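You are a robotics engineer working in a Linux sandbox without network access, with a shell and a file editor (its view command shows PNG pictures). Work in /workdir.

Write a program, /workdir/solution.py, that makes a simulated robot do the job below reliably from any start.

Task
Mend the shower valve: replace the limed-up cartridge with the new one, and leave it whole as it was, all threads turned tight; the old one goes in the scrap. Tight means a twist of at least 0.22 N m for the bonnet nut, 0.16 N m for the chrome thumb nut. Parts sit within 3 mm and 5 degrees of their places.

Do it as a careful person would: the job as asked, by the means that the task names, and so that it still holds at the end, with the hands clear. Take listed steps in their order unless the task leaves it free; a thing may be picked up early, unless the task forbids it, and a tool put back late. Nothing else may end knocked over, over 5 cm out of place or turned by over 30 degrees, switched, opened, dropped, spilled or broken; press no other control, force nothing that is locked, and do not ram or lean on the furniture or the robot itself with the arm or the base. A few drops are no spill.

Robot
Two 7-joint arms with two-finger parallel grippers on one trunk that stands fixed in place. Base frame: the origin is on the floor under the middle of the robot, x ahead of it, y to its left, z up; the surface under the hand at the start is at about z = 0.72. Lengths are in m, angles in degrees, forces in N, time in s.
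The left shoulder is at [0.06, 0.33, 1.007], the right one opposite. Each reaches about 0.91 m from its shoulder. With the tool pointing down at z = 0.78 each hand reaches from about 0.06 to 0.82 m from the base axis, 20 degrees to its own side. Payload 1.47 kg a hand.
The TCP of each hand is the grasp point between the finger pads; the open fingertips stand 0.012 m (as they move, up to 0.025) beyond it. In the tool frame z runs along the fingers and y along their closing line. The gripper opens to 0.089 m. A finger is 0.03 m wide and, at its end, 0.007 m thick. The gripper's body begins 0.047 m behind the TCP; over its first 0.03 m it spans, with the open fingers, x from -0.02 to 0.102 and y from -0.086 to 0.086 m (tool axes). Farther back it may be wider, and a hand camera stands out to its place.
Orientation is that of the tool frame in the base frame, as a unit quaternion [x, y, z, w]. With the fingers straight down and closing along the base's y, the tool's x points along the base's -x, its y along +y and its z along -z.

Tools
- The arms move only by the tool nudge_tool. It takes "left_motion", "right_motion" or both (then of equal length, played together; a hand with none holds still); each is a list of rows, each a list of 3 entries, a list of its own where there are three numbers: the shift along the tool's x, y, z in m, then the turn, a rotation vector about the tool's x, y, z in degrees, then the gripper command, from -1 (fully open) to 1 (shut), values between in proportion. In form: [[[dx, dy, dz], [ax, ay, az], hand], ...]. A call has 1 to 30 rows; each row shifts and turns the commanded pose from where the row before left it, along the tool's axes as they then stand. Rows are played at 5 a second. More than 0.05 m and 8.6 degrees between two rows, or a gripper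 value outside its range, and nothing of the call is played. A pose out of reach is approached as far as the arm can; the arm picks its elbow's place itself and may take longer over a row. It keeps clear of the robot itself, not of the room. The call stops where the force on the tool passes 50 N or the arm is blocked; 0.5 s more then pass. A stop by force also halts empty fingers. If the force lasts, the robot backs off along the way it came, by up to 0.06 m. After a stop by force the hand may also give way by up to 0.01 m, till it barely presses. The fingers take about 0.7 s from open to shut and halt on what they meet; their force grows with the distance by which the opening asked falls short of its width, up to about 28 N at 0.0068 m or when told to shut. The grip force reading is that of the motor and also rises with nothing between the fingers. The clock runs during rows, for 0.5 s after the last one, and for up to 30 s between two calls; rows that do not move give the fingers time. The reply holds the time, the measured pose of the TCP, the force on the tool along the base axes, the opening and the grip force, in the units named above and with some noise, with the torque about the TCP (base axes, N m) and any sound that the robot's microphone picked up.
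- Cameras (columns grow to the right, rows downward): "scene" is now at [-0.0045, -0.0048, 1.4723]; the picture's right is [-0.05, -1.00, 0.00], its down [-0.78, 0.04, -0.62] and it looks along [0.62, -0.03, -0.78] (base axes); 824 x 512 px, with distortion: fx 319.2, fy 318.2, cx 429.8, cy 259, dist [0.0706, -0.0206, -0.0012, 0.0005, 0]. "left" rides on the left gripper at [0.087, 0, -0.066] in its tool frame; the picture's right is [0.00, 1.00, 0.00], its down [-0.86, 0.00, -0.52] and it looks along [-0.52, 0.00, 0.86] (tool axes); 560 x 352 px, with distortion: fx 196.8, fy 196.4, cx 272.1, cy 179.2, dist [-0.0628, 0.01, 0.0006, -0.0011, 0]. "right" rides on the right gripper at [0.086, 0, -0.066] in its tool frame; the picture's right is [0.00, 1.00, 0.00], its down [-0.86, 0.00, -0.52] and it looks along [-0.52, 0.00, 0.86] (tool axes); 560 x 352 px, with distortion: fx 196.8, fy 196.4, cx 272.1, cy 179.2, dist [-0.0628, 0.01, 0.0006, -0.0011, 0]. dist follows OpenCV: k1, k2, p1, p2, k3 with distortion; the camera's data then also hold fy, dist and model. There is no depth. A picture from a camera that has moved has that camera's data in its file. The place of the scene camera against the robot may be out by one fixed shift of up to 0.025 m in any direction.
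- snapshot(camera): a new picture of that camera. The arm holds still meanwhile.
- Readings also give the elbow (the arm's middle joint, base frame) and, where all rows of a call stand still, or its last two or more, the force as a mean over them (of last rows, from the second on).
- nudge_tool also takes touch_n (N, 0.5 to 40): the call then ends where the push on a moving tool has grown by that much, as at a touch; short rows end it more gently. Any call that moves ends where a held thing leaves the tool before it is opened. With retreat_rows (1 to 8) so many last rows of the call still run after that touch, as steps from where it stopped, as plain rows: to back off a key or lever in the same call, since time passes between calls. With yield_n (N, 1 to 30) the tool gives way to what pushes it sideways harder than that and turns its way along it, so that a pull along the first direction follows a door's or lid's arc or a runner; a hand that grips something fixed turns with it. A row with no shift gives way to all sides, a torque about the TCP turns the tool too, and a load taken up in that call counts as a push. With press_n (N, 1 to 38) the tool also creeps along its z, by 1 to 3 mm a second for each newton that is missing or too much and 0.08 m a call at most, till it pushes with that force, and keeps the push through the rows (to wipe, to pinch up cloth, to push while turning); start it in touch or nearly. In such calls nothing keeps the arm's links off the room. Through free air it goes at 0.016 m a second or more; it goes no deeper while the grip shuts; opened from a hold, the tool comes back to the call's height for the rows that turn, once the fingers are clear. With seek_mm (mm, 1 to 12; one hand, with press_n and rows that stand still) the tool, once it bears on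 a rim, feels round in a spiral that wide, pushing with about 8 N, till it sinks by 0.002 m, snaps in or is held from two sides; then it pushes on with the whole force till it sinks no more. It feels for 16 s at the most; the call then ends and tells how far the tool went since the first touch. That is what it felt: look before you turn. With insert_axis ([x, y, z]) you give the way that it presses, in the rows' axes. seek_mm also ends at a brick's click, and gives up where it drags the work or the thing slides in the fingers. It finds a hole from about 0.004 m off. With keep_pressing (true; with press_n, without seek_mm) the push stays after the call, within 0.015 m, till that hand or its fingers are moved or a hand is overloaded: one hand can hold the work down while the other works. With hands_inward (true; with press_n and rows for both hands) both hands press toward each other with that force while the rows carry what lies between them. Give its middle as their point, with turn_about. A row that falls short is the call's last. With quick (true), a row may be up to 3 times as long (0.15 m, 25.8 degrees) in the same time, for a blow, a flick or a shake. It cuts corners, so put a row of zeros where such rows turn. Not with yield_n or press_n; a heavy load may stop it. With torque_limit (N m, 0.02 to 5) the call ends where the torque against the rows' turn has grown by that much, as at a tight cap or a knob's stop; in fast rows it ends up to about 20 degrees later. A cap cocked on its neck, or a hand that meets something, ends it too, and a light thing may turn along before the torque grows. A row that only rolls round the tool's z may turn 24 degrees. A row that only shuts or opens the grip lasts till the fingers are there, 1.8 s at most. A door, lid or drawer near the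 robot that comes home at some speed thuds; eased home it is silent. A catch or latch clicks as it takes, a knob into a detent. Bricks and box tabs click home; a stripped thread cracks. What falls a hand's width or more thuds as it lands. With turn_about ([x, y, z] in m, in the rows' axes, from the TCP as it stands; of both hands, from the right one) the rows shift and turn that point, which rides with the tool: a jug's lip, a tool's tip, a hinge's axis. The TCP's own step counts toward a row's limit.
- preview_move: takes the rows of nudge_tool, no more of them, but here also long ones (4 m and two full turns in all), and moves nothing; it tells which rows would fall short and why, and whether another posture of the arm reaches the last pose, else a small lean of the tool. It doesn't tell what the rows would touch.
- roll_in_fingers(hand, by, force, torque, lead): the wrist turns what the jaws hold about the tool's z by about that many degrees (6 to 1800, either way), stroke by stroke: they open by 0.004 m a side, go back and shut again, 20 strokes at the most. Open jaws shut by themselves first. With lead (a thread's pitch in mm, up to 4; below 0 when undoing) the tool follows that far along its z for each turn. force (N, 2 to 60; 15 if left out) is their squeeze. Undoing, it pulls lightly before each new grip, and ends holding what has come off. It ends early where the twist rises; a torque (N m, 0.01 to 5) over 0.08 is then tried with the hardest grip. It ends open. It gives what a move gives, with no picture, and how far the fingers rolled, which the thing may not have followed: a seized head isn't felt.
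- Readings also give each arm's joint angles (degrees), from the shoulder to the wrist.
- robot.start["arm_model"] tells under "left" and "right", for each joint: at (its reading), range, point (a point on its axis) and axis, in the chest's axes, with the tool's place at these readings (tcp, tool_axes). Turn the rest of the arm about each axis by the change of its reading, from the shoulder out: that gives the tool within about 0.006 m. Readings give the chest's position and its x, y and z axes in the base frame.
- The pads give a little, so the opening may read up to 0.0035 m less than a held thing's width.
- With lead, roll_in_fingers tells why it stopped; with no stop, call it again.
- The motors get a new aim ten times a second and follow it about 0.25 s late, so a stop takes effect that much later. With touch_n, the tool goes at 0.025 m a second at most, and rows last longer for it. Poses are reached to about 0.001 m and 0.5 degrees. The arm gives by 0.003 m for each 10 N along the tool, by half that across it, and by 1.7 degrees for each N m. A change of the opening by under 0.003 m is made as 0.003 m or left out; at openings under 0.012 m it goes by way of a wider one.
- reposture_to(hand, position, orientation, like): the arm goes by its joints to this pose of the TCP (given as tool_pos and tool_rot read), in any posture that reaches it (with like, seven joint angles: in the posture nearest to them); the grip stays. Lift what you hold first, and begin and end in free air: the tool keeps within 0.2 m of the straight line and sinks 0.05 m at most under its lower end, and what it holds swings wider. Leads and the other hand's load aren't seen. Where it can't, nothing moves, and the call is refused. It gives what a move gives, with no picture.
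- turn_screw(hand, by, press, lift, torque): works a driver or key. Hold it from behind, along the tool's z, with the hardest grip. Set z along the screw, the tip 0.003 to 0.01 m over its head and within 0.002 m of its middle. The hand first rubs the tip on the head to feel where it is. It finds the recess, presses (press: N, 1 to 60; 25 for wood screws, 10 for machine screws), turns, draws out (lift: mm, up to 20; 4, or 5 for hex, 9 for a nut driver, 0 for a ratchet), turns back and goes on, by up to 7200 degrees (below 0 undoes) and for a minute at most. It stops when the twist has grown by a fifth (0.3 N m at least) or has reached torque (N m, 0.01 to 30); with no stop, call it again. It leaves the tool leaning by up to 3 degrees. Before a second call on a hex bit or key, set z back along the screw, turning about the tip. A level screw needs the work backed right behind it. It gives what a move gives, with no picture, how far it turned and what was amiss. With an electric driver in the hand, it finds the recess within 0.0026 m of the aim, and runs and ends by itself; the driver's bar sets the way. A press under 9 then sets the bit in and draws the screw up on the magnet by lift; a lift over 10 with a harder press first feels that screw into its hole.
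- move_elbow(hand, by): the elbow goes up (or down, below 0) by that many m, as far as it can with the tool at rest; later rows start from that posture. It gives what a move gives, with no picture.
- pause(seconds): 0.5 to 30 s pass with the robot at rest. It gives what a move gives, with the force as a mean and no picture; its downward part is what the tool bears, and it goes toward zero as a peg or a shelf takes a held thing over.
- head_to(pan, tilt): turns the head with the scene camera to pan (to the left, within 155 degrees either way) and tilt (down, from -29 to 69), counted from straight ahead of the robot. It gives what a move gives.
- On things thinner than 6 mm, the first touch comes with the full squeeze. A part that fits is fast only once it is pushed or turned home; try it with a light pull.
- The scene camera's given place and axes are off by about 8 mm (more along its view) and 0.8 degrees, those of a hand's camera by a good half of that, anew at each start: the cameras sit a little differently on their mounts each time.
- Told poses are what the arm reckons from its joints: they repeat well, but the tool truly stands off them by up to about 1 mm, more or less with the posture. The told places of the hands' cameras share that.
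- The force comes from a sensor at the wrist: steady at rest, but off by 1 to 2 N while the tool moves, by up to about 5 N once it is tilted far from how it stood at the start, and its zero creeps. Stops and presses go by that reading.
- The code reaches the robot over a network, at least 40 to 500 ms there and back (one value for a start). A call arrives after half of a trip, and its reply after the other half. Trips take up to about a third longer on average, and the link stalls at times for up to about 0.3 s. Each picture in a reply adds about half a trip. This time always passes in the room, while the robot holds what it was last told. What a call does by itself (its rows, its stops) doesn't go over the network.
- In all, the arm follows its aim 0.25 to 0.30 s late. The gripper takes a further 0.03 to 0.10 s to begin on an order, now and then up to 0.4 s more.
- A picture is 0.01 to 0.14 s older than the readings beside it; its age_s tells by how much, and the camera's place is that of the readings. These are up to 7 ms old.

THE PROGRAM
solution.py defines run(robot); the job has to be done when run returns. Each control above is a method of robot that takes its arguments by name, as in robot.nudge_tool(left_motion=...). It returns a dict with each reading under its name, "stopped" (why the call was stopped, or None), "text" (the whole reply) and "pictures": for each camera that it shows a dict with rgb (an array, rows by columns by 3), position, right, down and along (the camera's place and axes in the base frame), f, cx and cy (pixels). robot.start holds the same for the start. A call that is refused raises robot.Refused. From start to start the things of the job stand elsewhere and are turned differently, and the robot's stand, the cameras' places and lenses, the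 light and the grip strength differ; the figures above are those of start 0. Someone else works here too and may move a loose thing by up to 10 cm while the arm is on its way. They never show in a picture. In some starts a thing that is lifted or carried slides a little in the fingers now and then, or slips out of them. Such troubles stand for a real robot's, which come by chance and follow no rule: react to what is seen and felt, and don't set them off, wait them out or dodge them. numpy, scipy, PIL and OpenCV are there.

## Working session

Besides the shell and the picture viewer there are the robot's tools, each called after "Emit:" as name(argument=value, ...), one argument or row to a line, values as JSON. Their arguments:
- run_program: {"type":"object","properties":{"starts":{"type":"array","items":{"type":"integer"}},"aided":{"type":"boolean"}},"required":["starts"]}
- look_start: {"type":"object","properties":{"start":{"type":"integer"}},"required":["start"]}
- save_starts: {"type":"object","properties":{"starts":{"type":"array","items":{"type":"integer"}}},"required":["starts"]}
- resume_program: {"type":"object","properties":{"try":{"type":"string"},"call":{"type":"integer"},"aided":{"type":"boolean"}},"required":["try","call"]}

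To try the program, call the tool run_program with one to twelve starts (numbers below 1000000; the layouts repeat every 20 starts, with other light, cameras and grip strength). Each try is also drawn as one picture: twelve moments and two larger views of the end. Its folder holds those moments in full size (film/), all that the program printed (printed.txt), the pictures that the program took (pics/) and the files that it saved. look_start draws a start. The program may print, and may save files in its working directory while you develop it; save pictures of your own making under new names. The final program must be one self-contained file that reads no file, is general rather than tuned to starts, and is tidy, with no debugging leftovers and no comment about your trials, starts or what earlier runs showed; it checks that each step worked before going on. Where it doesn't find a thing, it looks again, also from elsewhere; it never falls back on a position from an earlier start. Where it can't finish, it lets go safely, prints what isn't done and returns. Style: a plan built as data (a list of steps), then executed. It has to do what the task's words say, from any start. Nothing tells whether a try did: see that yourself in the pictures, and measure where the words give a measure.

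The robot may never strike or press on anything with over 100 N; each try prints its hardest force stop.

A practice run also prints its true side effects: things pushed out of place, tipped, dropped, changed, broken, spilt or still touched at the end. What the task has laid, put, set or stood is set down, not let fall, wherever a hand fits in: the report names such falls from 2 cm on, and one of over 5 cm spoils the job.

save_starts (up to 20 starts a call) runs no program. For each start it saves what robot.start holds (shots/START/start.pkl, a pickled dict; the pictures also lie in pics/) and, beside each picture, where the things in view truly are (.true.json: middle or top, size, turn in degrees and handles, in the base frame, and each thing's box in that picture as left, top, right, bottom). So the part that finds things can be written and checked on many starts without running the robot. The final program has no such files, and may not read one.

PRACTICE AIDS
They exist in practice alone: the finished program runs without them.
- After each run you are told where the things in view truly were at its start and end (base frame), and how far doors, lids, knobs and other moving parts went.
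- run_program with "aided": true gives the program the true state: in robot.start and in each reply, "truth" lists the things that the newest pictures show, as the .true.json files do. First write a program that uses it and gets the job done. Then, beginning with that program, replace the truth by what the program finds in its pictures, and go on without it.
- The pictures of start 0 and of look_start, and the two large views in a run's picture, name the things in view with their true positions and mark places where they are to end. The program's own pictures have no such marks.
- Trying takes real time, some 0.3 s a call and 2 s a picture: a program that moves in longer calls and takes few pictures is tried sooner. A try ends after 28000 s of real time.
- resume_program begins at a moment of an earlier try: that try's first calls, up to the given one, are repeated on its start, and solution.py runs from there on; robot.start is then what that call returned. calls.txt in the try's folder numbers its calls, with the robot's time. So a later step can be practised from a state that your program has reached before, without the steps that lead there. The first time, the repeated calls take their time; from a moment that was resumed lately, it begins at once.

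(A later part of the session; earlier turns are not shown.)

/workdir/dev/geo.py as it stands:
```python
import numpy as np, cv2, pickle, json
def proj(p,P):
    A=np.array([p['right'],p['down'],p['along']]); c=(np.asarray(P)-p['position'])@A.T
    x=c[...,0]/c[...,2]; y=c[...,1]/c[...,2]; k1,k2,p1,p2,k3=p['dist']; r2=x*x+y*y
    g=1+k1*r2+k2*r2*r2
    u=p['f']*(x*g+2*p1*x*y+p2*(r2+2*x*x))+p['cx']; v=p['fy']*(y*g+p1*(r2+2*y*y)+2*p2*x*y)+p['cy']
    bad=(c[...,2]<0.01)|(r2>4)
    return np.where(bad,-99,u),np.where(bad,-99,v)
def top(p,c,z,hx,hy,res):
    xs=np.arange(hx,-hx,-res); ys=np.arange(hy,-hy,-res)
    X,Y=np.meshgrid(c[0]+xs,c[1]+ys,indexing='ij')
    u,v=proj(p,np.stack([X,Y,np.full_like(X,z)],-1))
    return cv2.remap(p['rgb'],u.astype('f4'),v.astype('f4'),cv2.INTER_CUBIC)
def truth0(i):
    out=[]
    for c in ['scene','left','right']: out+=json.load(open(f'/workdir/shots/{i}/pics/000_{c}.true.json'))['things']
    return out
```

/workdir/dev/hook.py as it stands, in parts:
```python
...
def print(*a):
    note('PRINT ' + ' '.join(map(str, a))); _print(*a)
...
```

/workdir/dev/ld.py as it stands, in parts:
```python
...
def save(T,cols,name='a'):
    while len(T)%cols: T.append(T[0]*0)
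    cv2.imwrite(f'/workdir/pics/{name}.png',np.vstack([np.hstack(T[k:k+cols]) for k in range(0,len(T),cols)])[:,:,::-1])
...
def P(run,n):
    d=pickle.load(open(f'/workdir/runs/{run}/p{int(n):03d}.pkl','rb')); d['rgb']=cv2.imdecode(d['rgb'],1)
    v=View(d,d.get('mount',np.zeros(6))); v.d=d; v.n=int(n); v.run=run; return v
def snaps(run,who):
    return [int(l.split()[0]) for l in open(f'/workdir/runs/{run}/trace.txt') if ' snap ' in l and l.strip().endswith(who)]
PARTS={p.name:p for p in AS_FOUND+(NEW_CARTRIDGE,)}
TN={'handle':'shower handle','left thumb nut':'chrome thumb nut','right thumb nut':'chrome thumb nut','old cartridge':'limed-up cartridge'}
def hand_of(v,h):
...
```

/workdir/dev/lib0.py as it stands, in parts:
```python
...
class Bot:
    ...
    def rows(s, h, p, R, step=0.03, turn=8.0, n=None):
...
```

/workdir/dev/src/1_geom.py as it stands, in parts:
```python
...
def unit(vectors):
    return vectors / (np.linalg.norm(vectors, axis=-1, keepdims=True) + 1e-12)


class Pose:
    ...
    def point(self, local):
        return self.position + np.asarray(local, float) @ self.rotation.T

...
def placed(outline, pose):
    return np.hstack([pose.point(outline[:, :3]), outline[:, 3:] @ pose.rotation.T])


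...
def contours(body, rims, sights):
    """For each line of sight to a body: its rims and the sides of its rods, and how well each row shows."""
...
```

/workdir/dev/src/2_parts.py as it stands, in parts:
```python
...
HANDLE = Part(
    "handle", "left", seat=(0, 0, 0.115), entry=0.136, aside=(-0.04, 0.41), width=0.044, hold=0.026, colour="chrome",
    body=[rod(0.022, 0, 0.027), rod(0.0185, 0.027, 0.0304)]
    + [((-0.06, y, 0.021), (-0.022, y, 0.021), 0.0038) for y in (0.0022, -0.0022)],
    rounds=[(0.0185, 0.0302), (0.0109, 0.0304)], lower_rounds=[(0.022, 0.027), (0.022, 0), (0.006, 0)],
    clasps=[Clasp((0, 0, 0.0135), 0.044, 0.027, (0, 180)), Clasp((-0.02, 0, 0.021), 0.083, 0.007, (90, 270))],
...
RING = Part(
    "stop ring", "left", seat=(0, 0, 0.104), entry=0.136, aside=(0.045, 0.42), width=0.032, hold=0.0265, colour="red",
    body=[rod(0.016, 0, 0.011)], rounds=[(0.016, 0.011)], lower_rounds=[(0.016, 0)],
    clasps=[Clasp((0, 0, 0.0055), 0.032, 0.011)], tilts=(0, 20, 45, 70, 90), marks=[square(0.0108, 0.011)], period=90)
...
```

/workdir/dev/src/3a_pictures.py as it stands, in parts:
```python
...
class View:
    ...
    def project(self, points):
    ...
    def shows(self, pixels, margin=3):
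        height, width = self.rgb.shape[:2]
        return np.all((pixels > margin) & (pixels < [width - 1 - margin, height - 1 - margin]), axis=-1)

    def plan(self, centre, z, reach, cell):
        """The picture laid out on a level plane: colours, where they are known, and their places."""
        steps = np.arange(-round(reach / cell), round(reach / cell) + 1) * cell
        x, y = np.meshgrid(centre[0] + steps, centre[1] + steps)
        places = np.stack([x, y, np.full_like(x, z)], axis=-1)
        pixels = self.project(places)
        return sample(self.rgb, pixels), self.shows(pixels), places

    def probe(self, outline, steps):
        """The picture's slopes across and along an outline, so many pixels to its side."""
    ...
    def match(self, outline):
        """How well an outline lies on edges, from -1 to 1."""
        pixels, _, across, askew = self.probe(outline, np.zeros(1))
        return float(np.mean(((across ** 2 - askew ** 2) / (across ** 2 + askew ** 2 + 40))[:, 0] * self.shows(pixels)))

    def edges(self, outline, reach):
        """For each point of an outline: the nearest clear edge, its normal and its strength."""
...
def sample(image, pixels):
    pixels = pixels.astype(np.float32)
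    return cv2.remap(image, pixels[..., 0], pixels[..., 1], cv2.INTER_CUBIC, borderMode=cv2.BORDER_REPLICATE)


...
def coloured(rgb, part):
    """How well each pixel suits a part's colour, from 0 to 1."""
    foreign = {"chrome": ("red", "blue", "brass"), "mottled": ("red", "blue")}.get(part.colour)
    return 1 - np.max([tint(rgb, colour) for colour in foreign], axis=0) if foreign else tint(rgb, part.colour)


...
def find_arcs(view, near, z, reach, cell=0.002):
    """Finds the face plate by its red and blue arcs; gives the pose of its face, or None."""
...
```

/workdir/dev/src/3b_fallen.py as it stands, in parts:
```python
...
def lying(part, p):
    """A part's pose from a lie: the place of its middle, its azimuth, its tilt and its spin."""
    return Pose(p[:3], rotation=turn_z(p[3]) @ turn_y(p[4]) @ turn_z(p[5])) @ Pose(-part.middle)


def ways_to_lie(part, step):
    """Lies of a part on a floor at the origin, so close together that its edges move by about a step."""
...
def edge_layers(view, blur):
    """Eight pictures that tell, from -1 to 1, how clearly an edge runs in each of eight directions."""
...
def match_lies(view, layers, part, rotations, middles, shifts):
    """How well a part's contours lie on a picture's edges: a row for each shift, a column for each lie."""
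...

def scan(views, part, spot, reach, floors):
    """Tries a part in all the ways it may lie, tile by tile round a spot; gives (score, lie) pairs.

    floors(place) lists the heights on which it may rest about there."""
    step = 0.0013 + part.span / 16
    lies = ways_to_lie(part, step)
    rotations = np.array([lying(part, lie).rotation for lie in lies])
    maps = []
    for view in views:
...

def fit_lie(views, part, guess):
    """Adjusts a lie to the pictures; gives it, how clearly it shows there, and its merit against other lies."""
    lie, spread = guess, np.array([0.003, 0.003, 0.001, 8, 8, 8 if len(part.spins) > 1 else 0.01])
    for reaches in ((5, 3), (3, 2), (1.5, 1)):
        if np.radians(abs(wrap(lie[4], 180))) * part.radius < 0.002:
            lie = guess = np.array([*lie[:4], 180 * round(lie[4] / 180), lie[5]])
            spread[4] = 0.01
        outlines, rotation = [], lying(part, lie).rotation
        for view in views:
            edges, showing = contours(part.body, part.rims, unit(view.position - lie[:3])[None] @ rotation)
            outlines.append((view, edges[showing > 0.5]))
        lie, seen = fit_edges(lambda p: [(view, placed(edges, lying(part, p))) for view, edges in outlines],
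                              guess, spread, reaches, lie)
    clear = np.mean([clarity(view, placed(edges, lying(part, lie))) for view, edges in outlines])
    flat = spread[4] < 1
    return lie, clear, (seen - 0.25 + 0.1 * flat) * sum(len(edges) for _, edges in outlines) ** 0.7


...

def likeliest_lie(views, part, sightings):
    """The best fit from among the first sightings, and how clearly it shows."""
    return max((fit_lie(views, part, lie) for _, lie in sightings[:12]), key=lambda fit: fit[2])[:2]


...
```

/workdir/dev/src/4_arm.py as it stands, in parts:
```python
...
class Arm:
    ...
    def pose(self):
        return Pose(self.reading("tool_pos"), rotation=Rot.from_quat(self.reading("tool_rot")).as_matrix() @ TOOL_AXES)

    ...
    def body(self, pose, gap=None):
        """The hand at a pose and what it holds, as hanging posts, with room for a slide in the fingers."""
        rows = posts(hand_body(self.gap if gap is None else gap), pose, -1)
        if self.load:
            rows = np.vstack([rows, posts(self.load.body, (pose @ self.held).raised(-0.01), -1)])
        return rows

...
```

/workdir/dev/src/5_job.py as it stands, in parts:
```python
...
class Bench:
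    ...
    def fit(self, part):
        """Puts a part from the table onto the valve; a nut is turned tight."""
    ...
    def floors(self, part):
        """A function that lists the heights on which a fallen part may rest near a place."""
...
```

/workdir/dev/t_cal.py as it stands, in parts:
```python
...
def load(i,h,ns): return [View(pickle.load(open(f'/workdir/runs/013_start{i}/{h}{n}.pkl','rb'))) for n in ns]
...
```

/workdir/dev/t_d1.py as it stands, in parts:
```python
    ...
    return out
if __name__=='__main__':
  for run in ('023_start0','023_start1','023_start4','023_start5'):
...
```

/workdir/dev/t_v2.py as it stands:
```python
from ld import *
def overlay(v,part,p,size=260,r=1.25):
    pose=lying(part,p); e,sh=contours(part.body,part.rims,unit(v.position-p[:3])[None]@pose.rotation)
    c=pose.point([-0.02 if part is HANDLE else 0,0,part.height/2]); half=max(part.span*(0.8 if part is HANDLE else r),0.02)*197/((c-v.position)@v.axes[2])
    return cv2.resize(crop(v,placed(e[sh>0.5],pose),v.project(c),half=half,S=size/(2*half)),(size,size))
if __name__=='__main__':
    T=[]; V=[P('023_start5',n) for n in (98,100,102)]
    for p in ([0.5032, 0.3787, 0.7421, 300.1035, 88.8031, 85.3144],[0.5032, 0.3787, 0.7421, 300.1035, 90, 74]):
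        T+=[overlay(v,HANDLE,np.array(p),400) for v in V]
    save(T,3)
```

```bash
cd /workdir/dev; python3 - <<'EOF'
from ld import *
T=[]
for r in ('024_start0','024_start1','024_start5','024_start6','019_start33','019_start37'):
    n=[int(l.split()[0]) for l in open(f'/workdir/runs/{r}/trace.txt') if 'snap scene' in l][0]
    v=P(r,n); f=find_arcs(v,(0.5,0),0.807,0.4,0.003)
    im,k,_=v.plan(f.position,0.72,0.9,0.004); im=np.clip(im,0,255).astype(np.uint8)*k[...,None].astype(np.uint8)
    c=lambda x,y:(int((x+0.9)/0.004),int((y+0.9)/0.004))
    cv2.rectangle(im,c(-0.16,-0.6),c(0.4,0.6),(0,255,0),1)
    print(r,f.position.round(3))
    T.append(np.ascontiguousarray(im.transpose(1,0,2)[::-1,::-1][60:330]))
save(T,3)
EOF
grep -hE 'changes|DROP|close|wide|regrip|PRINT|==' ../runs/024_start5/trace.txt | cut -c1-200 | sed -n 4,75p
```

```text
024_start0 [ 0.521 -0.042  0.807]
024_start1 [0.623 0.057 0.807]
024_start5 [ 0.5   -0.06   0.807]
024_start6 [0.605 0.042 0.807]
019_start33 [ 0.434 -0.015  0.807]
019_start37 [ 0.53  -0.003  0.807]
== take off the handle
      * DROP handle at row 13 of 22
      * PRINT take off the handle: the handle slipped out of the fingers
      * changes [(0.696, [0.607, -0.749]), (0.583, [0.568, -0.716]), (0.494, [0.418, 0.262]), (0.391, [0.121, -0.671]), (0.39, [0.499, 0.649]), (0.388, [0.148, 0.334])]
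      * close [0.4457, 0.2485, 0.742, 67.0052, 90.05, -106.4061] 0.55
      * close [0.4466, 0.2465, 0.7346, 335.4326, 0.0, -0.9608] 0.30
== again 0 handle
      * PRINT again 0 handle: the handle no longer stands where it stood
      * changes [(0.875, [0.478, 0.649]), (0.688, [0.607, -0.749]), (0.594, [0.568, -0.716]), (0.494, [0.418, 0.262]), (0.383, [0.121, -0.671]), (0.381, [0.118, 0.325])]
      * close [0.5438, 0.6413, 0.7397, 218.1257, 180.0, 0.2323] 0.10
      * close [0.446, 0.2486, 0.7419, 65.9393, 89.3901, -6.7068] 0.59
      * close [0.4458, 0.2489, 0.742, 63.7255, 89.4468, -101.6891] 0.56
      * regrip 1.87 awk 0.00 tilt 28 width 0.083 end 64.0 contact [ 0.0027  0.02   -0.0143]
      * changes [(0.693, [0.442, 0.382]), (0.689, [0.604, -0.749]), (0.589, [0.568, -0.716]), (0.381, [0.121, -0.671]), (0.38, [0.136, 0.649]), (0.374, [0.547, -0.749])]
      * close [0.4343, 0.3687, 0.7336, 194.9805, -0.0001, 0.2262] 0.68
      * DROP handle at row 8 of 29
      * PRINT again 0 handle: the handle slipped out of the fingers
      * changes [(0.708, [0.457, 0.166]), (0.698, [0.607, -0.749]), (0.583, [0.568, -0.713]), (0.501, [0.148, 0.355]), (0.391, [0.121, -0.671]), (0.363, [0.547, -0.749])]
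      * close [0.449, 0.1603, 0.7333, 162.9461, -0.0001, -2.2999] 0.71
== take off the stop ring
      * DROP stop ring at row 7 of 22
      * PRINT take off the stop ring: the stop ring slipped out of the fingers
      * changes [(0.918, [0.724, 0.118]), (0.703, [0.607, -0.749]), (0.577, [0.145, 0.379]), (0.563, [0.568, -0.716]), (0.392, [0.121, -0.671]), (0.369, [0.544, -0.749])]
      * close [0.7246, 0.1152, 0.725, -0.2322, 0.0, -0.0] 0.55
      * regrip 1.12 awk 3.48 tilt 20 width 0.032 end -20.0 contact [-0.01   -0.     -0.0225]
      * changes [(1.183, [0.877, -0.308]), (0.904, [0.49, 0.391]), (0.786, [0.727, -0.212]), (0.785, [0.754, -0.077]), (0.718, [0.754, -0.221]), (0.708, [1.138, 0.073])]
      * close [0.495, 0.3884, 0.7256, 276.947, 0.0, 0.0] 0.93
== again 0 stop ring
      * DROP stop ring at row 3 of 16
      * PRINT again 0 stop ring: the stop ring slipped out of the fingers
      * changes [(1.176, [0.877, -0.308]), (0.966, [0.508, 0.199]), (0.781, [0.73, -0.212]), (0.775, [0.754, -0.077]), (0.727, [0.754, -0.221]), (0.722, [1.138, 0.073])]
      * close [0.5122, 0.1978, 0.7252, 298.9217, -0.0, -0.0] 0.93
== undo the left thumb nut
      * DROP left thumb nut at row 13 of 21
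      * PRINT undo the left thumb nut: the left thumb nut slipped out of the fingers
      * changes [(1.15, [0.877, -0.305]), (0.79, [0.73, -0.212]), (0.778, [0.754, -0.077]), (0.725, [0.754, -0.221]), (0.71, [1.093, -0.173]), (0.702, [0.607, -0.749])]
      * close [0.0582, 0.6139, 0.7322, 257.137, 89.7704, 0.0] 0.11
      * close [0.0887, 0.6205, 0.7323, 81.1831, 90.5497, -0.0] 0.07
      * close [0.7285, -0.1219, 0.7271, 2.2606, 0.0, 0.0] 0.23
      * close [0.7276, -0.1224, 0.7277, 0.3041, 0.0, 0.0] 0.21
      * close [0.706, 0.0183, 0.7333, 353.8816, 106.5183, 0.0] 0.15
      * wide [([0.493, -0.034, 0.785, 226.469, 22.883, -0.0], np.float64(0.33)), ([0.479, -0.017, 0.733, 282.918, 70.915, -0.0], np.float64(0.26)), ([0.503, -0.109, 0.752, 195.318, 18.597, -0.0], np.f
      * close [0.5001, -0.0396, 0.7322, -0.0597, 0.0, -0.0] 0.31
      * close [0.491, -0.0287, 0.7239, 2.6546, 180.0, -0.0] 0.23
      * close [0.4969, -0.0472, 0.7499, 10.922, -0.0, 0.0] 0.31
      * close [0.4874, -0.0551, 0.8377, 142.763, 101.9452, -0.0] 0.25
      * close [0.4875, -0.0991, 0.8367, 207.0676, 110.4819, -0.0] 0.19
      * wide [([0.455, 0.28, 0.73, 99.439, 0.0, 0.0], np.float64(0.79)), ([0.507, 0.201, 0.733, 2.805, 180.0, -0.0], np.float64(0.47)), ([0.519, 0.203, 0.743, 166.252, 110.668, -0.0], np.float64(0.26)
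      * close [0.4548, 0.28, 0.7293, 8.6114, 0.0, 0.0] 0.72
== again 0 left thumb nut
      * DROP left thumb nut at row 1 of 20
      * PRINT again 0 left thumb nut: the left thumb nut slipped out of the fingers
      * changes [(1.174, [0.877, -0.308]), (0.784, [0.73, -0.212]), (0.764, [0.754, -0.077]), (0.723, [0.754, -0.221]), (0.712, [0.607, -0.749]), (0.698, [1.093, -0.173])]
      * close [0.0443, 0.5908, 0.7326, 80.5162, 90.2189, 0.0] 0.05
      * close [0.1102, 0.6402, 0.7323, 68.8859, 90.1417, -0.0] 0.09
      * close [0.6869, -0.1079, 0.7326, 353.1951, 71.3363, 0.0] 0.18
      * close [0.6896, 0.0929, 0.7316, 39.8738, 94.27, -0.0] 0.46
      * regrip 1.68 awk 6.19 tilt 14 width 0.024 end 68.0 contact [ 0.006  -0.     -0.0229]
      * PRINT again 0 left thumb nut: the fingers met something on their way down to the left thumb nut
      * changes [(1.199, [0.877, -0.308]), (0.811, [0.73, -0.212]), (0.781, [0.757, -0.077]), (0.736, [0.607, -0.749]), (0.724, [1.147, -0.47]), (0.716, [0.754, -0.221])]
      * close [0.0305, 0.5832, 0.7328, 297.688, -0.0, 0.0] 0.08
      * close [0.1035, 0.6371, 0.7301, 0.0233, -0.0, 0.0] 0.08
      * close [0.6895, 0.0926, 0.732, 40.67, 93.951, 0.0] 0.43
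      * regrip 1.68 awk 6.12 tilt 14 width 0.024 end 68.0 contact [ 0.006  -0.     -0.0229]
      * PRINT again 0 left thumb nut: the fingers met something on their way down to the left thumb nut
      * PRINT TROUBLE again 0 left thumb nut 3 attempts failed
== undo the right thumb nut
      * DROP right thumb nut at row 7 of 30
      * PRINT undo the right thumb nut: the right thumb nut slipped out of the fingers
      * changes [(1.175, [0.877, -0.305]), (0.802, [0.73, -0.212]), (0.776, [0.757, -0.08]), (0.766, [0.151, -0.467]), (0.754, [0.622, -0.749]), (0.742, [1.147, -0.47])]
      * close [0.7079, -0.2048, 0.7323, 355.9086, 91.1959, 0.0] 0.19
      * close [0.7257, -0.0621, 0.7333, 10.865, 106.4847, -0.0] 0.21
```

View /workdir/pics/a.png

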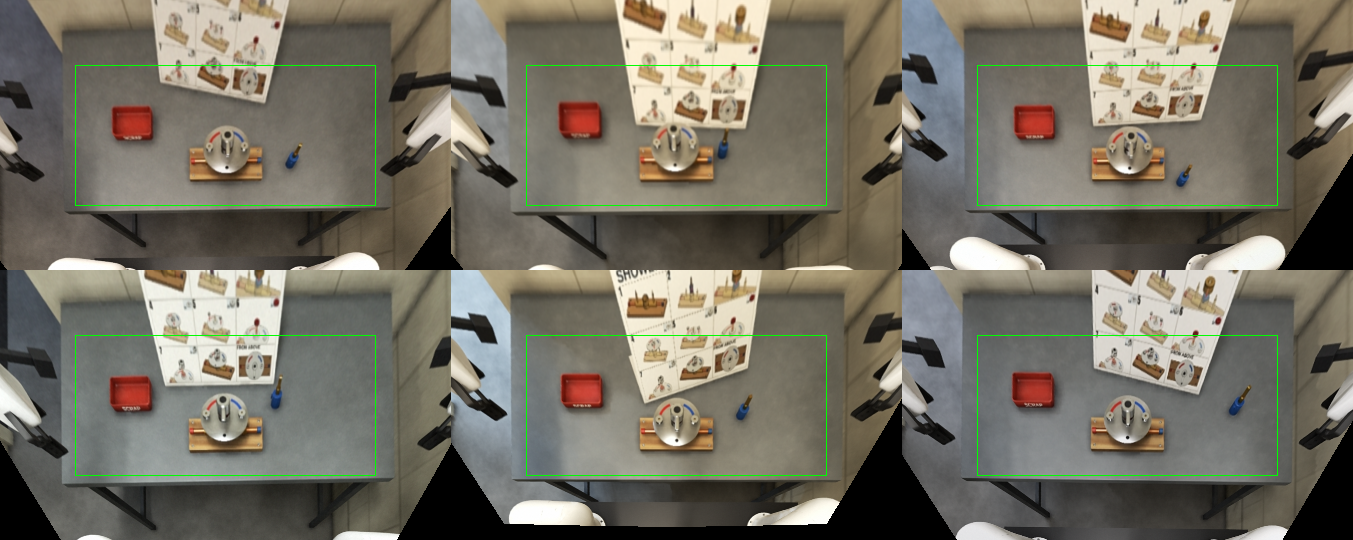

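```bash
cd /workdir/dev; cat > t_e1.py <<'EOF'
from ld import *
import ast,re
from multiprocessing import Pool
def cen(part,p): return lying(part,p).point([-0.02 if part is HANDLE else 0,0,part.height/2])
def cases(runs):
    out=[]
    for run in runs:
        sn=[]; 
        for l in open(f'/workdir/runs/{run}/trace.txt'):
            if ' snap ' in l: sn.append(int(l.split()[0]))
            m=re.match(r'\s+\* close (\[.*\]) ',l)
            if m:
                lie=np.array(ast.literal_eval(m.group(1))); V=[pickle.load(open(f'/workdir/runs/{run}/p{n:03d}.pkl','rb')) for n in sn[-3:]]
                step=V[0]['step']; part=[p for n,p in PARTS.items() if n in step][0]
                T=[t for v in V for t in v['truth'] or [] if t['name']==TN.get(part.name,part.name)]
                t=min(T,key=lambda t:np.linalg.norm(np.array(t['centre'])-lie[:3]),default=None)
                if t and np.linalg.norm(np.array(t['centre'])-lie[:3])>part.span+0.01: t=None
                if t is None and not(0.25<lie[0] and abs(lie[1])<0.58): continue
                out.append((run,tuple(sn[-3:]),part.name,lie,t))
    return out
def work(case):
    run,ns,name,lie,t=case; part=PARTS[name]; V=[P(run,n) for n in ns]; z=V[0].d['table']
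    spot=np.array([*(t['centre'][:2] if t else lie[:2]),z])+(0.006,-0.008,0)
    fl=[z] if (t['centre'][2] if t else lie[2])<z+0.03 or (t and 'cartridge' in name) else [z,z+0.02,z+0.087,z+0.104]
    F=scan(V,part,spot,part.span+0.012,lambda p:fl); out=[]
    for k,(s,p) in enumerate(F[:16]):
        q,clear,merit=fit_lie(V,part,p); pose=lying(part,q); rows=[]
        for v in V:
            e,sh=contours(part.body,part.rims,unit(v.position-q[:3])[None]@pose.rotation); o=placed(e[sh>0.5],pose)
            px,nm,ac,ak=v.probe(o,np.array([-0.5,0,0.5])); ed,_,st=v.edges(o,1); ok=st*(np.linalg.norm(ed-px,axis=1)<0.8)
            rows.append(dict(ang=np.arctan2(nm[:,1],nm[:,0]),ac=ac,ak=ak,ok=ok,shows=v.shows(px)))
        out.append(dict(k=k,s=s,lie=q,clear=clear,merit=merit,rows=rows,d=np.linalg.norm(cen(part,q)-t['centre']) if t else 1,dt=abs(pose.tilt-t['tilt']) if t else 180,tilt=pose.tilt))
    return case,out
if __name__=='__main__':
    cv2.setNumThreads(1)
    C=cases(sys.argv[2:]); print(len(C),sum(c[4] is not None for c in C))
    pickle.dump(Pool(2).map(work,C,1),open(f'/tmp/{sys.argv[1]}.pkl','wb'))
EOF
time python3 t_e1.py e1 023_start0 023_start1 023_start4 023_start5 024_start0 024_start1 024_start5 024_start6
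cat > t_e2.py <<'EOF'
from ld import *
R=[r for n in sys.argv[1:] for r in pickle.load(open(f'/tmp/{n}.pkl','rb'))]
def good(name,f): return f['d']<0.005 and (f['dt']<12 or name=='stop ring' and f['dt']>168)
for (run,ns,name,lie,t),F in sorted(R,key=lambda r:(r[0][2],r[0][4] is None)):
    if not F: print(run,ns[0],name,'nothing',t and t['tilt']); continue
    b=max(F,key=lambda f:f['merit']); G=[f for f in F if good(name,f)]; B=[f for f in F if not good(name,f)]
    g=max(G,key=lambda f:f['merit'],default=None); w=max(B,key=lambda f:f['merit'],default=None)
    s=lambda f:'k%2d c%.2f m%3.0f t%3.0f d%4.1f'%(f['k'],f['clear'],f['merit'],f['tilt'],min(f['d']*1e3,99)) if f else '-'*26
    print(run[1:3]+run[-1],'%3d'%ns[0],name[:10].ljust(10),'t%3d z%3.0f'%(t['tilt'],t['centre'][2]*1e3-720) if t else 'none     ',s(g),'|',s(w),'' if not t or good(name,b) else 'WRONG')
EOF
python3 t_e2.py e1
```

```text
112 46
245 644 bonnet nut none      -------------------------- | k 0 c0.31 m 28 t 88 d99.0 
245 525 face plate t 18 z 34 k 1 c0.85 m 65 t 17 d 0.9 | k 0 c0.46 m 15 t  8 d15.5 
245 546 face plate t  0 z 10 k 1 c0.76 m 65 t  0 d 0.9 | k 2 c0.36 m  9 t 13 d20.1 
245 569 face plate t 14 z 30 k 0 c0.78 m 59 t 14 d 0.4 | k 2 c0.25 m  6 t  0 d20.7 
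245 575 face plate t 14 z 30 k 0 c0.79 m 62 t 14 d 0.7 | k 2 c0.40 m  6 t 21 d 9.0 
245 599 face plate t  0 z 10 k 1 c0.76 m 62 t  0 d 1.4 | k 2 c0.32 m  1 t 14 d19.4 
230  53 handle     t  0 z 15 k 0 c0.75 m 54 t  0 d 1.5 | k 1 c0.42 m 12 t180 d 3.7 
230  78 handle     t  0 z 15 k 0 c0.70 m 39 t  0 d 3.9 | k 1 c0.46 m 11 t180 d 4.6 
234  51 handle     t  0 z 15 k 1 c0.76 m 55 t  0 d 1.1 | k 2 c0.51 m 16 t 18 d 4.7 
235  52 handle     t180 z 15 k 0 c0.62 m 37 t180 d 1.1 | k 2 c0.36 m 25 t  0 d 2.4 
235  98 handle     t 90 z 17 k 0 c0.60 m 45 t 89 d 1.4 | k 3 c0.30 m 13 t  0 d 2.0 
235 133 handle     t 90 z 17 k 1 c0.60 m 36 t 90 d 0.9 | k 3 c0.26 m  6 t  0 d 4.6 
235 147 handle     t 90 z 17 -------------------------- | k 3 c0.32 m 13 t  0 d 3.6 WRONG
235 173 handle     t 90 z 17 k 1 c0.45 m 18 t 93 d 4.3 | k 3 c0.31 m 11 t  0 d 2.0 
235 215 handle     t 90 z 17 -------------------------- | k 1 c0.54 m 18 t 91 d32.3 WRONG
235 274 handle     t 90 z 17 -------------------------- | k 4 c0.51 m 23 t 91 d39.7 WRONG
235 363 handle     t 90 z 17 -------------------------- | k 4 c0.31 m  9 t  0 d 1.3 WRONG
240  47 handle     t  0 z 15 k 2 c0.74 m 51 t  0 d 0.9 | k 5 c0.53 m 26 t180 d 4.2 
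240  68 handle     t  0 z 15 k 0 c0.71 m 46 t  0 d 4.3 | k 3 c0.55 m 31 t180 d 4.6 
245  47 handle     t 90 z 17 k 0 c0.62 m 37 t 89 d 1.9 | k 3 c0.29 m  9 t180 d 3.1 
245  53 handle     t 90 z 17 k 1 c0.42 m 18 t 89 d 4.8 | k 3 c0.31 m 12 t  0 d 2.6 
245  76 handle     t 90 z 17 k 0 c0.61 m 38 t 89 d 2.2 | k 1 c0.28 m 10 t180 d 2.8 
245  82 handle     t 90 z 17 k 0 c0.57 m 40 t 89 d 1.9 | k 1 c0.30 m 10 t180 d 2.3 
245 107 handle     t  0 z 15 k 0 c0.75 m 53 t  0 d 0.7 | k 2 c0.55 m 17 t 14 d 8.9 
245 131 handle     t  0 z 15 k 1 c0.77 m 59 t  0 d 0.6 | k 8 c0.55 m 31 t180 d 3.9 
231  70 handle     none      -------------------------- | k 3 c0.33 m 18 t 88 d99.0 
231  76 handle     none      -------------------------- | k 9 c0.35 m 19 t 88 d99.0 
231  84 handle     none      -------------------------- | k13 c0.19 m 10 t180 d99.0 
231 105 handle     none      -------------------------- | k 5 c0.24 m 32 t 91 d99.0 
231 111 handle     none      -------------------------- | k13 c0.21 m 21 t  0 d99.0 
231 119 handle     none      -------------------------- | k 0 c0.29 m  9 t 86 d99.0 
231 139 handle     none      -------------------------- | k 2 c0.31 m 17 t 91 d99.0 
231 145 handle     none      -------------------------- | k 3 c0.35 m 20 t178 d99.0 
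231 152 handle     none      -------------------------- | k11 c0.14 m  1 t  0 d99.0 
231 172 handle     none      -------------------------- | k15 c0.13 m 10 t  0 d99.0 
231 178 handle     none      -------------------------- | k 3 c0.25 m 25 t 92 d99.0 
231 196 handle     none      -------------------------- | k 0 c0.42 m 31 t 96 d99.0 
231 202 handle     none      -------------------------- | k13 c0.19 m 13 t  0 d99.0 
231 210 handle     none      -------------------------- | k 0 c0.35 m 15 t 97 d99.0 
235  77 handle     none      -------------------------- | k 0 c0.35 m 13 t 95 d99.0 
235 119 handle     none      -------------------------- | k 2 c0.18 m  3 t180 d99.0 
235 153 handle     none      -------------------------- | k13 c0.13 m -1 t180 d99.0 
235 167 handle     none      -------------------------- | k 0 c0.19 m  4 t 95 d99.0 
235 229 handle     none      -------------------------- | k 3 c0.20 m  8 t 90 d99.0 
235 253 handle     none      -------------------------- | k14 c0.14 m  1 t180 d99.0 
235 288 handle     none      -------------------------- | k11 c0.22 m -1 t 88 d99.0 
235 295 handle     none      -------------------------- | k 1 c0.25 m  1 t 88 d99.0 
235 309 handle     none      -------------------------- | k 0 c0.22 m  4 t 91 d99.0 
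235 316 handle     none      -------------------------- | k 9 c0.17 m  1 t  0 d99.0 
235 322 handle     none      -------------------------- | k 4 c0.19 m  4 t 89 d99.0 
235 377 handle     none      -------------------------- | k11 c0.25 m  3 t 88 d99.0 
235 383 handle     none      -------------------------- | k 7 c0.15 m  3 t 90 d99.0 
230 161 left thumb t  0 z  7 k 1 c0.56 m 19 t  0 d 1.2 | k 2 c0.49 m 12 t 28 d 2.9 
245 303 left thumb t  0 z  7 k 0 c0.72 m 24 t  0 d 0.3 | k 5 c0.48 m 15 t180 d 4.9 
245 346 left thumb t 90 z 12 k 1 c0.46 m 17 t 94 d 0.8 | k 2 c0.42 m 11 t  0 d 6.0 
245 375 left thumb t 90 z 12 k 0 c0.44 m 12 t 91 d 4.9 | k 8 c0.33 m 13 t180 d 6.3 WRONG
234 129 left thumb none      -------------------------- | k 0 c0.24 m  7 t 75 d99.0 
234 135 left thumb none      -------------------------- | k 8 c0.22 m  3 t180 d99.0 
234 141 left thumb none      -------------------------- | k13 c0.31 m  8 t  0 d99.0 
234 155 left thumb none      -------------------------- | k 1 c0.21 m 13 t 71 d99.0 
234 176 left thumb none      -------------------------- | k 6 c0.32 m 12 t 49 d99.0 
234 182 left thumb none      -------------------------- | k 0 c0.28 m  8 t180 d99.0 
234 188 left thumb none      -------------------------- | k14 c0.20 m  9 t 73 d99.0 
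234 208 left thumb none      -------------------------- | k12 c0.25 m 11 t180 d99.0 
234 229 left thumb none      -------------------------- | k 8 c0.10 m 21 t109 d99.0 
234 249 left thumb none      -------------------------- | k15 c0.17 m 19 t 71 d99.0 
245 237 left thumb none      -------------------------- | k 6 c0.39 m 15 t 24 d99.0 
245 245 left thumb none      -------------------------- | k10 c0.39 m 14 t 25 d99.0 
245 252 left thumb none      -------------------------- | k11 c0.10 m 21 t106 d99.0 
245 265 left thumb none      -------------------------- | k 4 c0.25 m  3 t180 d99.0 
245 271 left thumb none      -------------------------- | k 4 c0.22 m  2 t  0 d99.0 
245 278 left thumb none      -------------------------- | k15 c0.18 m  4 t  0 d99.0 
245 284 left thumb none      -------------------------- | k 3 c0.17 m  3 t  0 d99.0 
245 290 left thumb none      -------------------------- | k 1 c0.61 m 23 t  0 d99.0 
245 338 left thumb none      -------------------------- | k 3 c0.29 m 10 t 58 d99.0 
246 288 new cartri t  0 z 50 k 0 c0.67 m 42 t  0 d 3.0 | k 4 c0.17 m -5 t112 d31.2 
246 294 new cartri t  0 z 50 k 1 c0.72 m 29 t  0 d 2.8 | k 5 c0.17 m -5 t111 d44.4 
245 824 new cartri none      -------------------------- | k 2 c0.71 m 30 t 89 d99.0 
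245 898 new cartri none      -------------------------- | k 0 c0.64 m 29 t 92 d99.0 
245 670 old cartri t 90 z 16 k 1 c0.63 m 29 t 94 d 2.5 | k 6 c0.55 m 25 t 84 d 8.1 
245 677 old cartri t 90 z 16 k 1 c0.65 m 27 t 92 d 2.3 | k 3 c0.43 m 16 t 75 d11.8 
245 701 old cartri t 90 z 17 k 0 c0.63 m 27 t 92 d 2.6 | k 3 c0.36 m 14 t 78 d11.2 
245 707 old cartri t 90 z 17 k 1 c0.61 m 25 t 90 d 2.1 | k 3 c0.35 m  8 t103 d 7.8 
245 730 old cartri t  0 z 50 k 0 c0.55 m 31 t  0 d 2.2 | k 7 c0.28 m  2 t 85 d99.0 
245 737 old cartri t  0 z 50 k 0 c0.52 m 25 t  0 d 2.1 | k 2 c0.31 m  0 t 89 d99.0 
245 759 old cartri none      -------------------------- | k 0 c0.57 m 22 t 92 d99.0 
245 765 old cartri none      -------------------------- | k 0 c0.60 m 21 t 93 d99.0 
245 782 old cartri none      -------------------------- | k 3 c0.56 m 21 t 93 d99.0 
245 788 old cartri none      -------------------------- | k 0 c0.60 m 23 t 92 d99.0 
230 194 right thum none      -------------------------- | k 1 c0.54 m 25 t180 d99.0 
245 410 right thum none      -------------------------- | k15 c0.14 m 13 t 91 d99.0 
245 416 right thum none      -------------------------- | k 9 c0.26 m 10 t 74 d99.0 
245 422 right thum none      -------------------------- | k 5 c0.27 m 17 t 75 d99.0 
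245 437 right thum none      -------------------------- | k12 c0.14 m  2 t  0 d99.0 
245 443 right thum none      -------------------------- | k 8 c0.20 m  5 t180 d99.0 
245 449 right thum none      -------------------------- | k 1 c0.20 m  5 t123 d99.0 
245 455 right thum none      -------------------------- | k 5 c0.20 m  5 t101 d99.0 
245 461 right thum none      -------------------------- | k 6 c0.16 m  1 t  0 d99.0 
245 474 right thum none      -------------------------- | k 2 c0.27 m  4 t  0 d99.0 
245 480 right thum none      -------------------------- | k11 c0.26 m  4 t  0 d99.0 
245 487 right thum none      -------------------------- | k 9 c0.26 m  5 t105 d99.0 
245 493 right thum none      -------------------------- | k 8 c0.15 m  2 t 72 d99.0 
230 102 stop ring  t  0 z  5 k 8 c0.88 m 29 t  0 d 1.0 | k 1 c0.84 m 12 t 15 d 4.3 
230 126 stop ring  t  0 z  5 k 0 c0.91 m 32 t  0 d 1.0 | k 9 c0.70 m  5 t 21 d 5.1 
234  74 stop ring  t  0 z110 k 0 c0.86 m 31 t  0 d 0.9 | k 7 c0.66 m 13 t 26 d 8.1 
240 124 stop ring  t 90 z104 k 0 c0.68 m 21 t 90 d 1.0 | k12 c0.40 m  9 t  0 d99.0 
245 151 stop ring  t180 z  5 k10 c0.55 m 19 t  0 d 0.6 | k 0 c0.54 m 13 t 12 d 5.5 
245 174 stop ring  t180 z  5 k 2 c0.93 m 35 t  0 d 0.7 | k 4 c0.71 m 11 t 28 d 5.2 
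245 196 stop ring  t180 z  5 k 0 c0.93 m 35 t  0 d 0.4 | k 2 c0.59 m  6 t 37 d10.6 
246  78 stop ring  t  0 z  5 k 3 c0.93 m 34 t  0 d 1.7 | k 2 c0.65 m  6 t 40 d 8.3 
246  99 stop ring  t 90 z 16 k 0 c0.86 m 27 t 89 d 1.1 | k 3 c0.57 m 10 t 73 d 5.3 
246 120 stop ring  t  0 z  5 k 0 c0.93 m 34 t  0 d 1.3 | k 2 c0.61 m  9 t 39 d11.3 
real	5m13.336s
user	9m10.683s
sys	0m37.678s
```

```bash
cd /workdir/dev; cat > t_e3.py <<'EOF'
from t_v2 import *
R=pickle.load(open(f'/tmp/{sys.argv[1]}.pkl','rb')); T=[]
for key in sys.argv[2:]:
    r,n=key.split('/')
    (run,ns,name,lie,t),F=[x for x in R if x[0][0][1:3]+x[0][0].split('start')[1]==r and x[0][1][0]==int(n)][0]
    b=max(F,key=lambda f:f['merit']); print(key,b['lie'].round(3),t and t['centre'])
    T+=[overlay(P(run,k),PARTS[name],b['lie'],250) for k in ns]
save(T,6)
EOF
python3 t_e3.py e1 245/53 235/147 235/215 245/375 245/670 230/161
```

```text
245/53 [   0.449    0.247    0.741   64.85    89.45  -110.516] [0.429, 0.258, 0.737]
235/147 [ 0.491  0.375  0.733 34.868 -0.    -0.538] [0.477, 0.362, 0.737]
235/215 [  0.48    0.365   0.742 119.527  90.662   0.816] [0.464, 0.354, 0.737]
245/375 [ 6.920e-01  9.400e-02  7.250e-01 -7.591e+00  1.800e+02  0.000e+00] [0.688, 0.092, 0.732]
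245/670 [ 5.7300e-01 -1.5000e-02  7.3800e-01  9.1850e+00  9.3895e+01  0.0000e+00] [0.601, -0.013, 0.736]
230/161 [ 0.501  0.233  0.729  3.528 -0.     0.   ] [0.502, 0.233, 0.727]
```

View /workdir/pics/a.png

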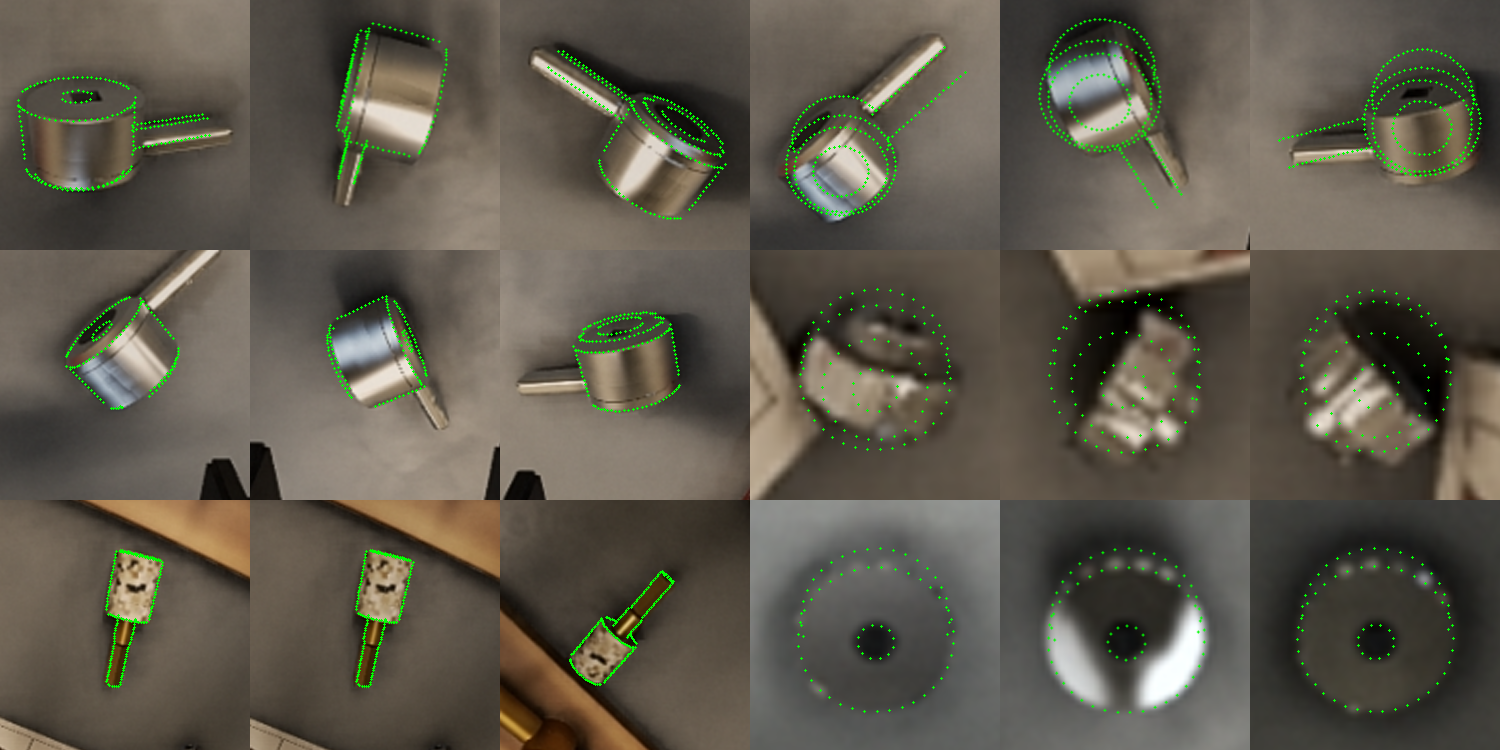

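```bash
cd /workdir/dev; python3 - <<'EOF'
p='src/3b_fallen.py'; s=open(p).read()
a=s.index("def scan(")
b=s.index("def fit_lie(")
s=s[:a]+'''def scan(views, part, spot, reach, floors, fineness=1):
    """Tries a part in all the ways it may lie, tile by tile round a spot; gives lies, the most promising first.

    floors(place) lists the heights on which it may rest about there."""
    step = (0.0013 + part.span / 16) / fineness
    lies = ways_to_lie(part, step)
    rotations = np.array([lying(part, lie).rotation for lie in lies])
    kinds = [(lies[:, 4:] == kind).all(axis=1) for kind in np.unique(lies[:, 4:], axis=0)]
    maps = []
    for view in views:
        scale = view.picture["f"] / (view.position[2] - spot[2])
        layers, patch = edge_layers(view, 0.3 * step * scale), (int(2 * part.body[0][2] * scale),) * 2
        cues = np.dstack([cv2.blur(cue, patch) for cue in (layers.max(axis=0), coloured(view.rgb, part))])
        maps.append((view, layers, cues))

    tile, found = step * np.array(list(product(np.arange(-4.5, 5), np.arange(-4.5, 5), [0]))), []
    offsets = 10 * step * np.arange(-round(reach / step / 10), round(reach / step / 10) + 1)
    for x, y in product(spot[0] + offsets, spot[1] + offsets):
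        for floor in floors((x, y)):
            here = lies + (x, y, floor, 0, 0, 0)
            places = (np.median(here[:, :3], axis=0) + tile)[None]
            seeing = [m for m in maps if m[0].shows(m[0].project(places)).mean() > 0.5]
            if len(seeing) < 2:
                continue
            busy, hue = np.mean([sample(cues, view.project(places))[0] for view, _, cues in seeing], axis=0).T
            worth = (busy > 0.2) & (hue > 0.25)
            if worth.any():
                score = sum(match_lies(view, layers, part, rotations, here[:, :3], tile[worth])
                            for view, layers, _ in seeing)
                score *= np.minimum(0.5 + hue[worth], 1)[:, None] / (len(seeing) + 0.5)
                for kind in kinds:
                    shift, lie = np.unravel_index(np.argmax(score * kind), score.shape)
                    found.append((score[shift, lie], here[lie] + [*tile[worth][shift], 0, 0, 0]))
    return [lie for _, lie in sorted(found, key=lambda sighting: -sighting[0])]


'''+s[b:]
a=s.index("def likeliest_lie(")
s=s[:a]+'''def likeliest_lie(views, part, lies, floors):
    """Fits the first lies, then those of a finer scan round the best of them; gives the best of all."""
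    best = max((fit_lie(views, part, lie) for lie in lies[:8]), key=lambda fit: fit[2])
    finer = scan(views, part, best[0][:3], 0, floors, fineness=2)
    return max([best] + [fit_lie(views, part, lie) for lie in finer[:8]], key=lambda fit: fit[2])


def distinct(lies, part, count):
    """The first lie at each of so many places."""
    chosen = []
    for lie in lies:
        if len(chosen) < count and all(np.linalg.norm(lie[:3] - other[:3]) > part.body[0][2] for other in chosen):
            chosen.append(lie)
    return chosen
'''
open(p,'w').write(s)
EOF
cat > t_e4.py <<'EOF'
from t_e1 import *
def work(case):
    run,ns,name,lie,t=case; part=PARTS[name]; V=[P(run,n) for n in ns]; z=V[0].d['table']; t0=time.time()
    spot=np.array([*(t['centre'][:2] if t else lie[:2]),z])+(0.006,-0.008,0)
    fl=[z] if (t['centre'][2] if t else lie[2])<z+0.03 or (t and 'cartridge' in name) else [z,z+0.02,z+0.087,z+0.104]
    F=scan(V,part,spot,part.span+0.012,lambda p:fl)
    if not F: return '%s %d %s nothing'%(run,ns[0],name)
    q,clear,merit=likeliest_lie(V,part,F,lambda p:fl); pose=lying(part,q)
    d=np.linalg.norm(cen(part,q)-t['centre']) if t else 1; dt=abs(pose.tilt-t['tilt']) if t else 0
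    ok=d<0.005 and (dt<12 or part is RING and dt>168)
    return '%s/%d %s t%s -> c%.2f m%.0f t%.0f s%.0f d%.1f %.0fs %s'%(run[1:3]+run.split('start')[1],ns[0],name[:9],t and t['tilt'],clear,merit,pose.tilt,q[5],min(d*1e3,99),time.time()-t0,'' if ok or not t else 'WRONG')
if __name__=='__main__':
    cv2.setNumThreads(1)
    C=[c for c in cases(sys.argv[1:]) if c[4] and c[2] not in ('stop ring',)]
    import t_f3
    for run,t,b,a in t_f3.CASES:
        name={'shower handle':'handle','chrome thumb nut':'left thumb nut','limed-up cartridge':'old cartridge'}.get(t['name'],t['name'])
        if name in('left thumb nut','bonnet nut'): C.append((run,tuple(a),name,np.array(t['centre']),t))
    L=Pool(2).map(work,sorted(C,key=lambda c:c[2]),1)
    for k in range(0,len(L),2): print(L[k].ljust(66),L[k+1] if k+1<len(L) else '')
EOF
time python3 t_e4.py 023_start0 023_start5 024_start0 024_start5 024_start6
```

```text
212/261 bonnet nu t180 -> c0.33 m9 t180 s0 d1.2 2s                 213/234 bonnet nu t180 -> c0.85 m38 t180 s-0 d1.3 2s 
245/525 face plat t18 -> c0.85 m65 t17 s0 d0.9 5s                  245/546 face plat t0 -> c0.76 m65 t0 s-0 d0.9 2s 
245/569 face plat t14 -> c0.78 m59 t14 s0 d0.4 2s                  245/575 face plat t14 -> c0.79 m63 t14 s0 d0.7 2s 
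245/599 face plat t0 -> c0.76 m62 t0 s0 d1.5 2s                    230/53 handle t0 -> c0.75 m55 t0 s-1 d1.5 10s 
230/78 handle t0 -> c0.74 m44 t0 s-0 d0.7 10s                      235/52 handle t180 -> c0.62 m38 t180 s2 d1.3 11s 
235/98 handle t90 -> c0.60 m45 t89 s108 d1.4 11s                   235/133 handle t90 -> c0.60 m36 t90 s103 d0.9 11s 
235/147 handle t90 -> c0.61 m37 t90 s112 d3.0 11s                  235/173 handle t90 -> c0.60 m33 t90 s109 d1.5 11s 
235/215 handle t90 -> c0.61 m37 t90 s111 d2.4 11s                  235/274 handle t90 -> c0.66 m46 t89 s108 d1.4 11s 
235/363 handle t90 -> c0.60 m31 t90 s106 d0.7 11s                  240/47 handle t0 -> c0.74 m51 t0 s1 d0.9 11s 
240/68 handle t0 -> c0.71 m46 t0 s1 d4.3 11s                       245/47 handle t90 -> c0.62 m37 t89 s-110 d1.9 11s 
245/53 handle t90 -> c0.60 m41 t89 s-110 d2.1 11s                  245/76 handle t90 -> c0.61 m38 t89 s-111 d2.2 11s 
245/82 handle t90 -> c0.57 m40 t89 s-110 d1.9 11s                  245/107 handle t0 -> c0.75 m53 t0 s0 d0.7 10s 
245/131 handle t0 -> c0.77 m59 t0 s0 d0.6 10s                      230/161 left thum t0 -> c0.56 m19 t0 s0 d1.2 2s 
245/303 left thum t0 -> c0.72 m24 t0 s0 d0.3 2s                    245/346 left thum t90 -> c0.46 m17 t94 s-0 d0.8 2s 
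245/375 left thum t90 -> c0.44 m12 t90 s0 d4.9 2s                  210/114 left thum t180 -> c0.87 m34 t180 s0 d3.3 2s 
211/112 left thum t0 -> c0.97 m26 t0 s0 d2.0 2s                    212/152 left thum t0 -> c0.87 m28 t0 s0 d2.7 2s 
212/189 left thum t180 -> c0.82 m34 t180 s-0 d1.8 2s               213/139 left thum t180 -> c0.81 m30 t180 s-0 d0.9 2s 
213/174 left thum t0 -> c0.91 m25 t0 s0 d2.8 2s                    214/112 left thum t180 -> c0.87 m31 t180 s-0 d0.9 2s 
214/149 left thum t0 -> c0.91 m29 t0 s0 d1.3 2s                    246/288 new cartr t0 -> c0.67 m42 t0 s0 d3.0 2s 
246/294 new cartr t0 -> c0.72 m29 t0 s0 d2.8 2s                    245/670 old cartr t90 -> c0.63 m29 t94 s0 d2.5 4s 
245/677 old cartr t90 -> c0.65 m27 t92 s0 d2.3 4s                  245/701 old cartr t90 -> c0.63 m27 t92 s-0 d2.6 5s 
245/707 old cartr t90 -> c0.61 m25 t90 s0 d2.1 5s                  245/730 old cartr t0 -> c0.55 m31 t0 s0 d2.2 4s 
245/737 old cartr t0 -> c0.52 m25 t0 s0 d2.1 5s                    
real	2m17.020s
user	4m6.466s
sys	0m20.490s
```

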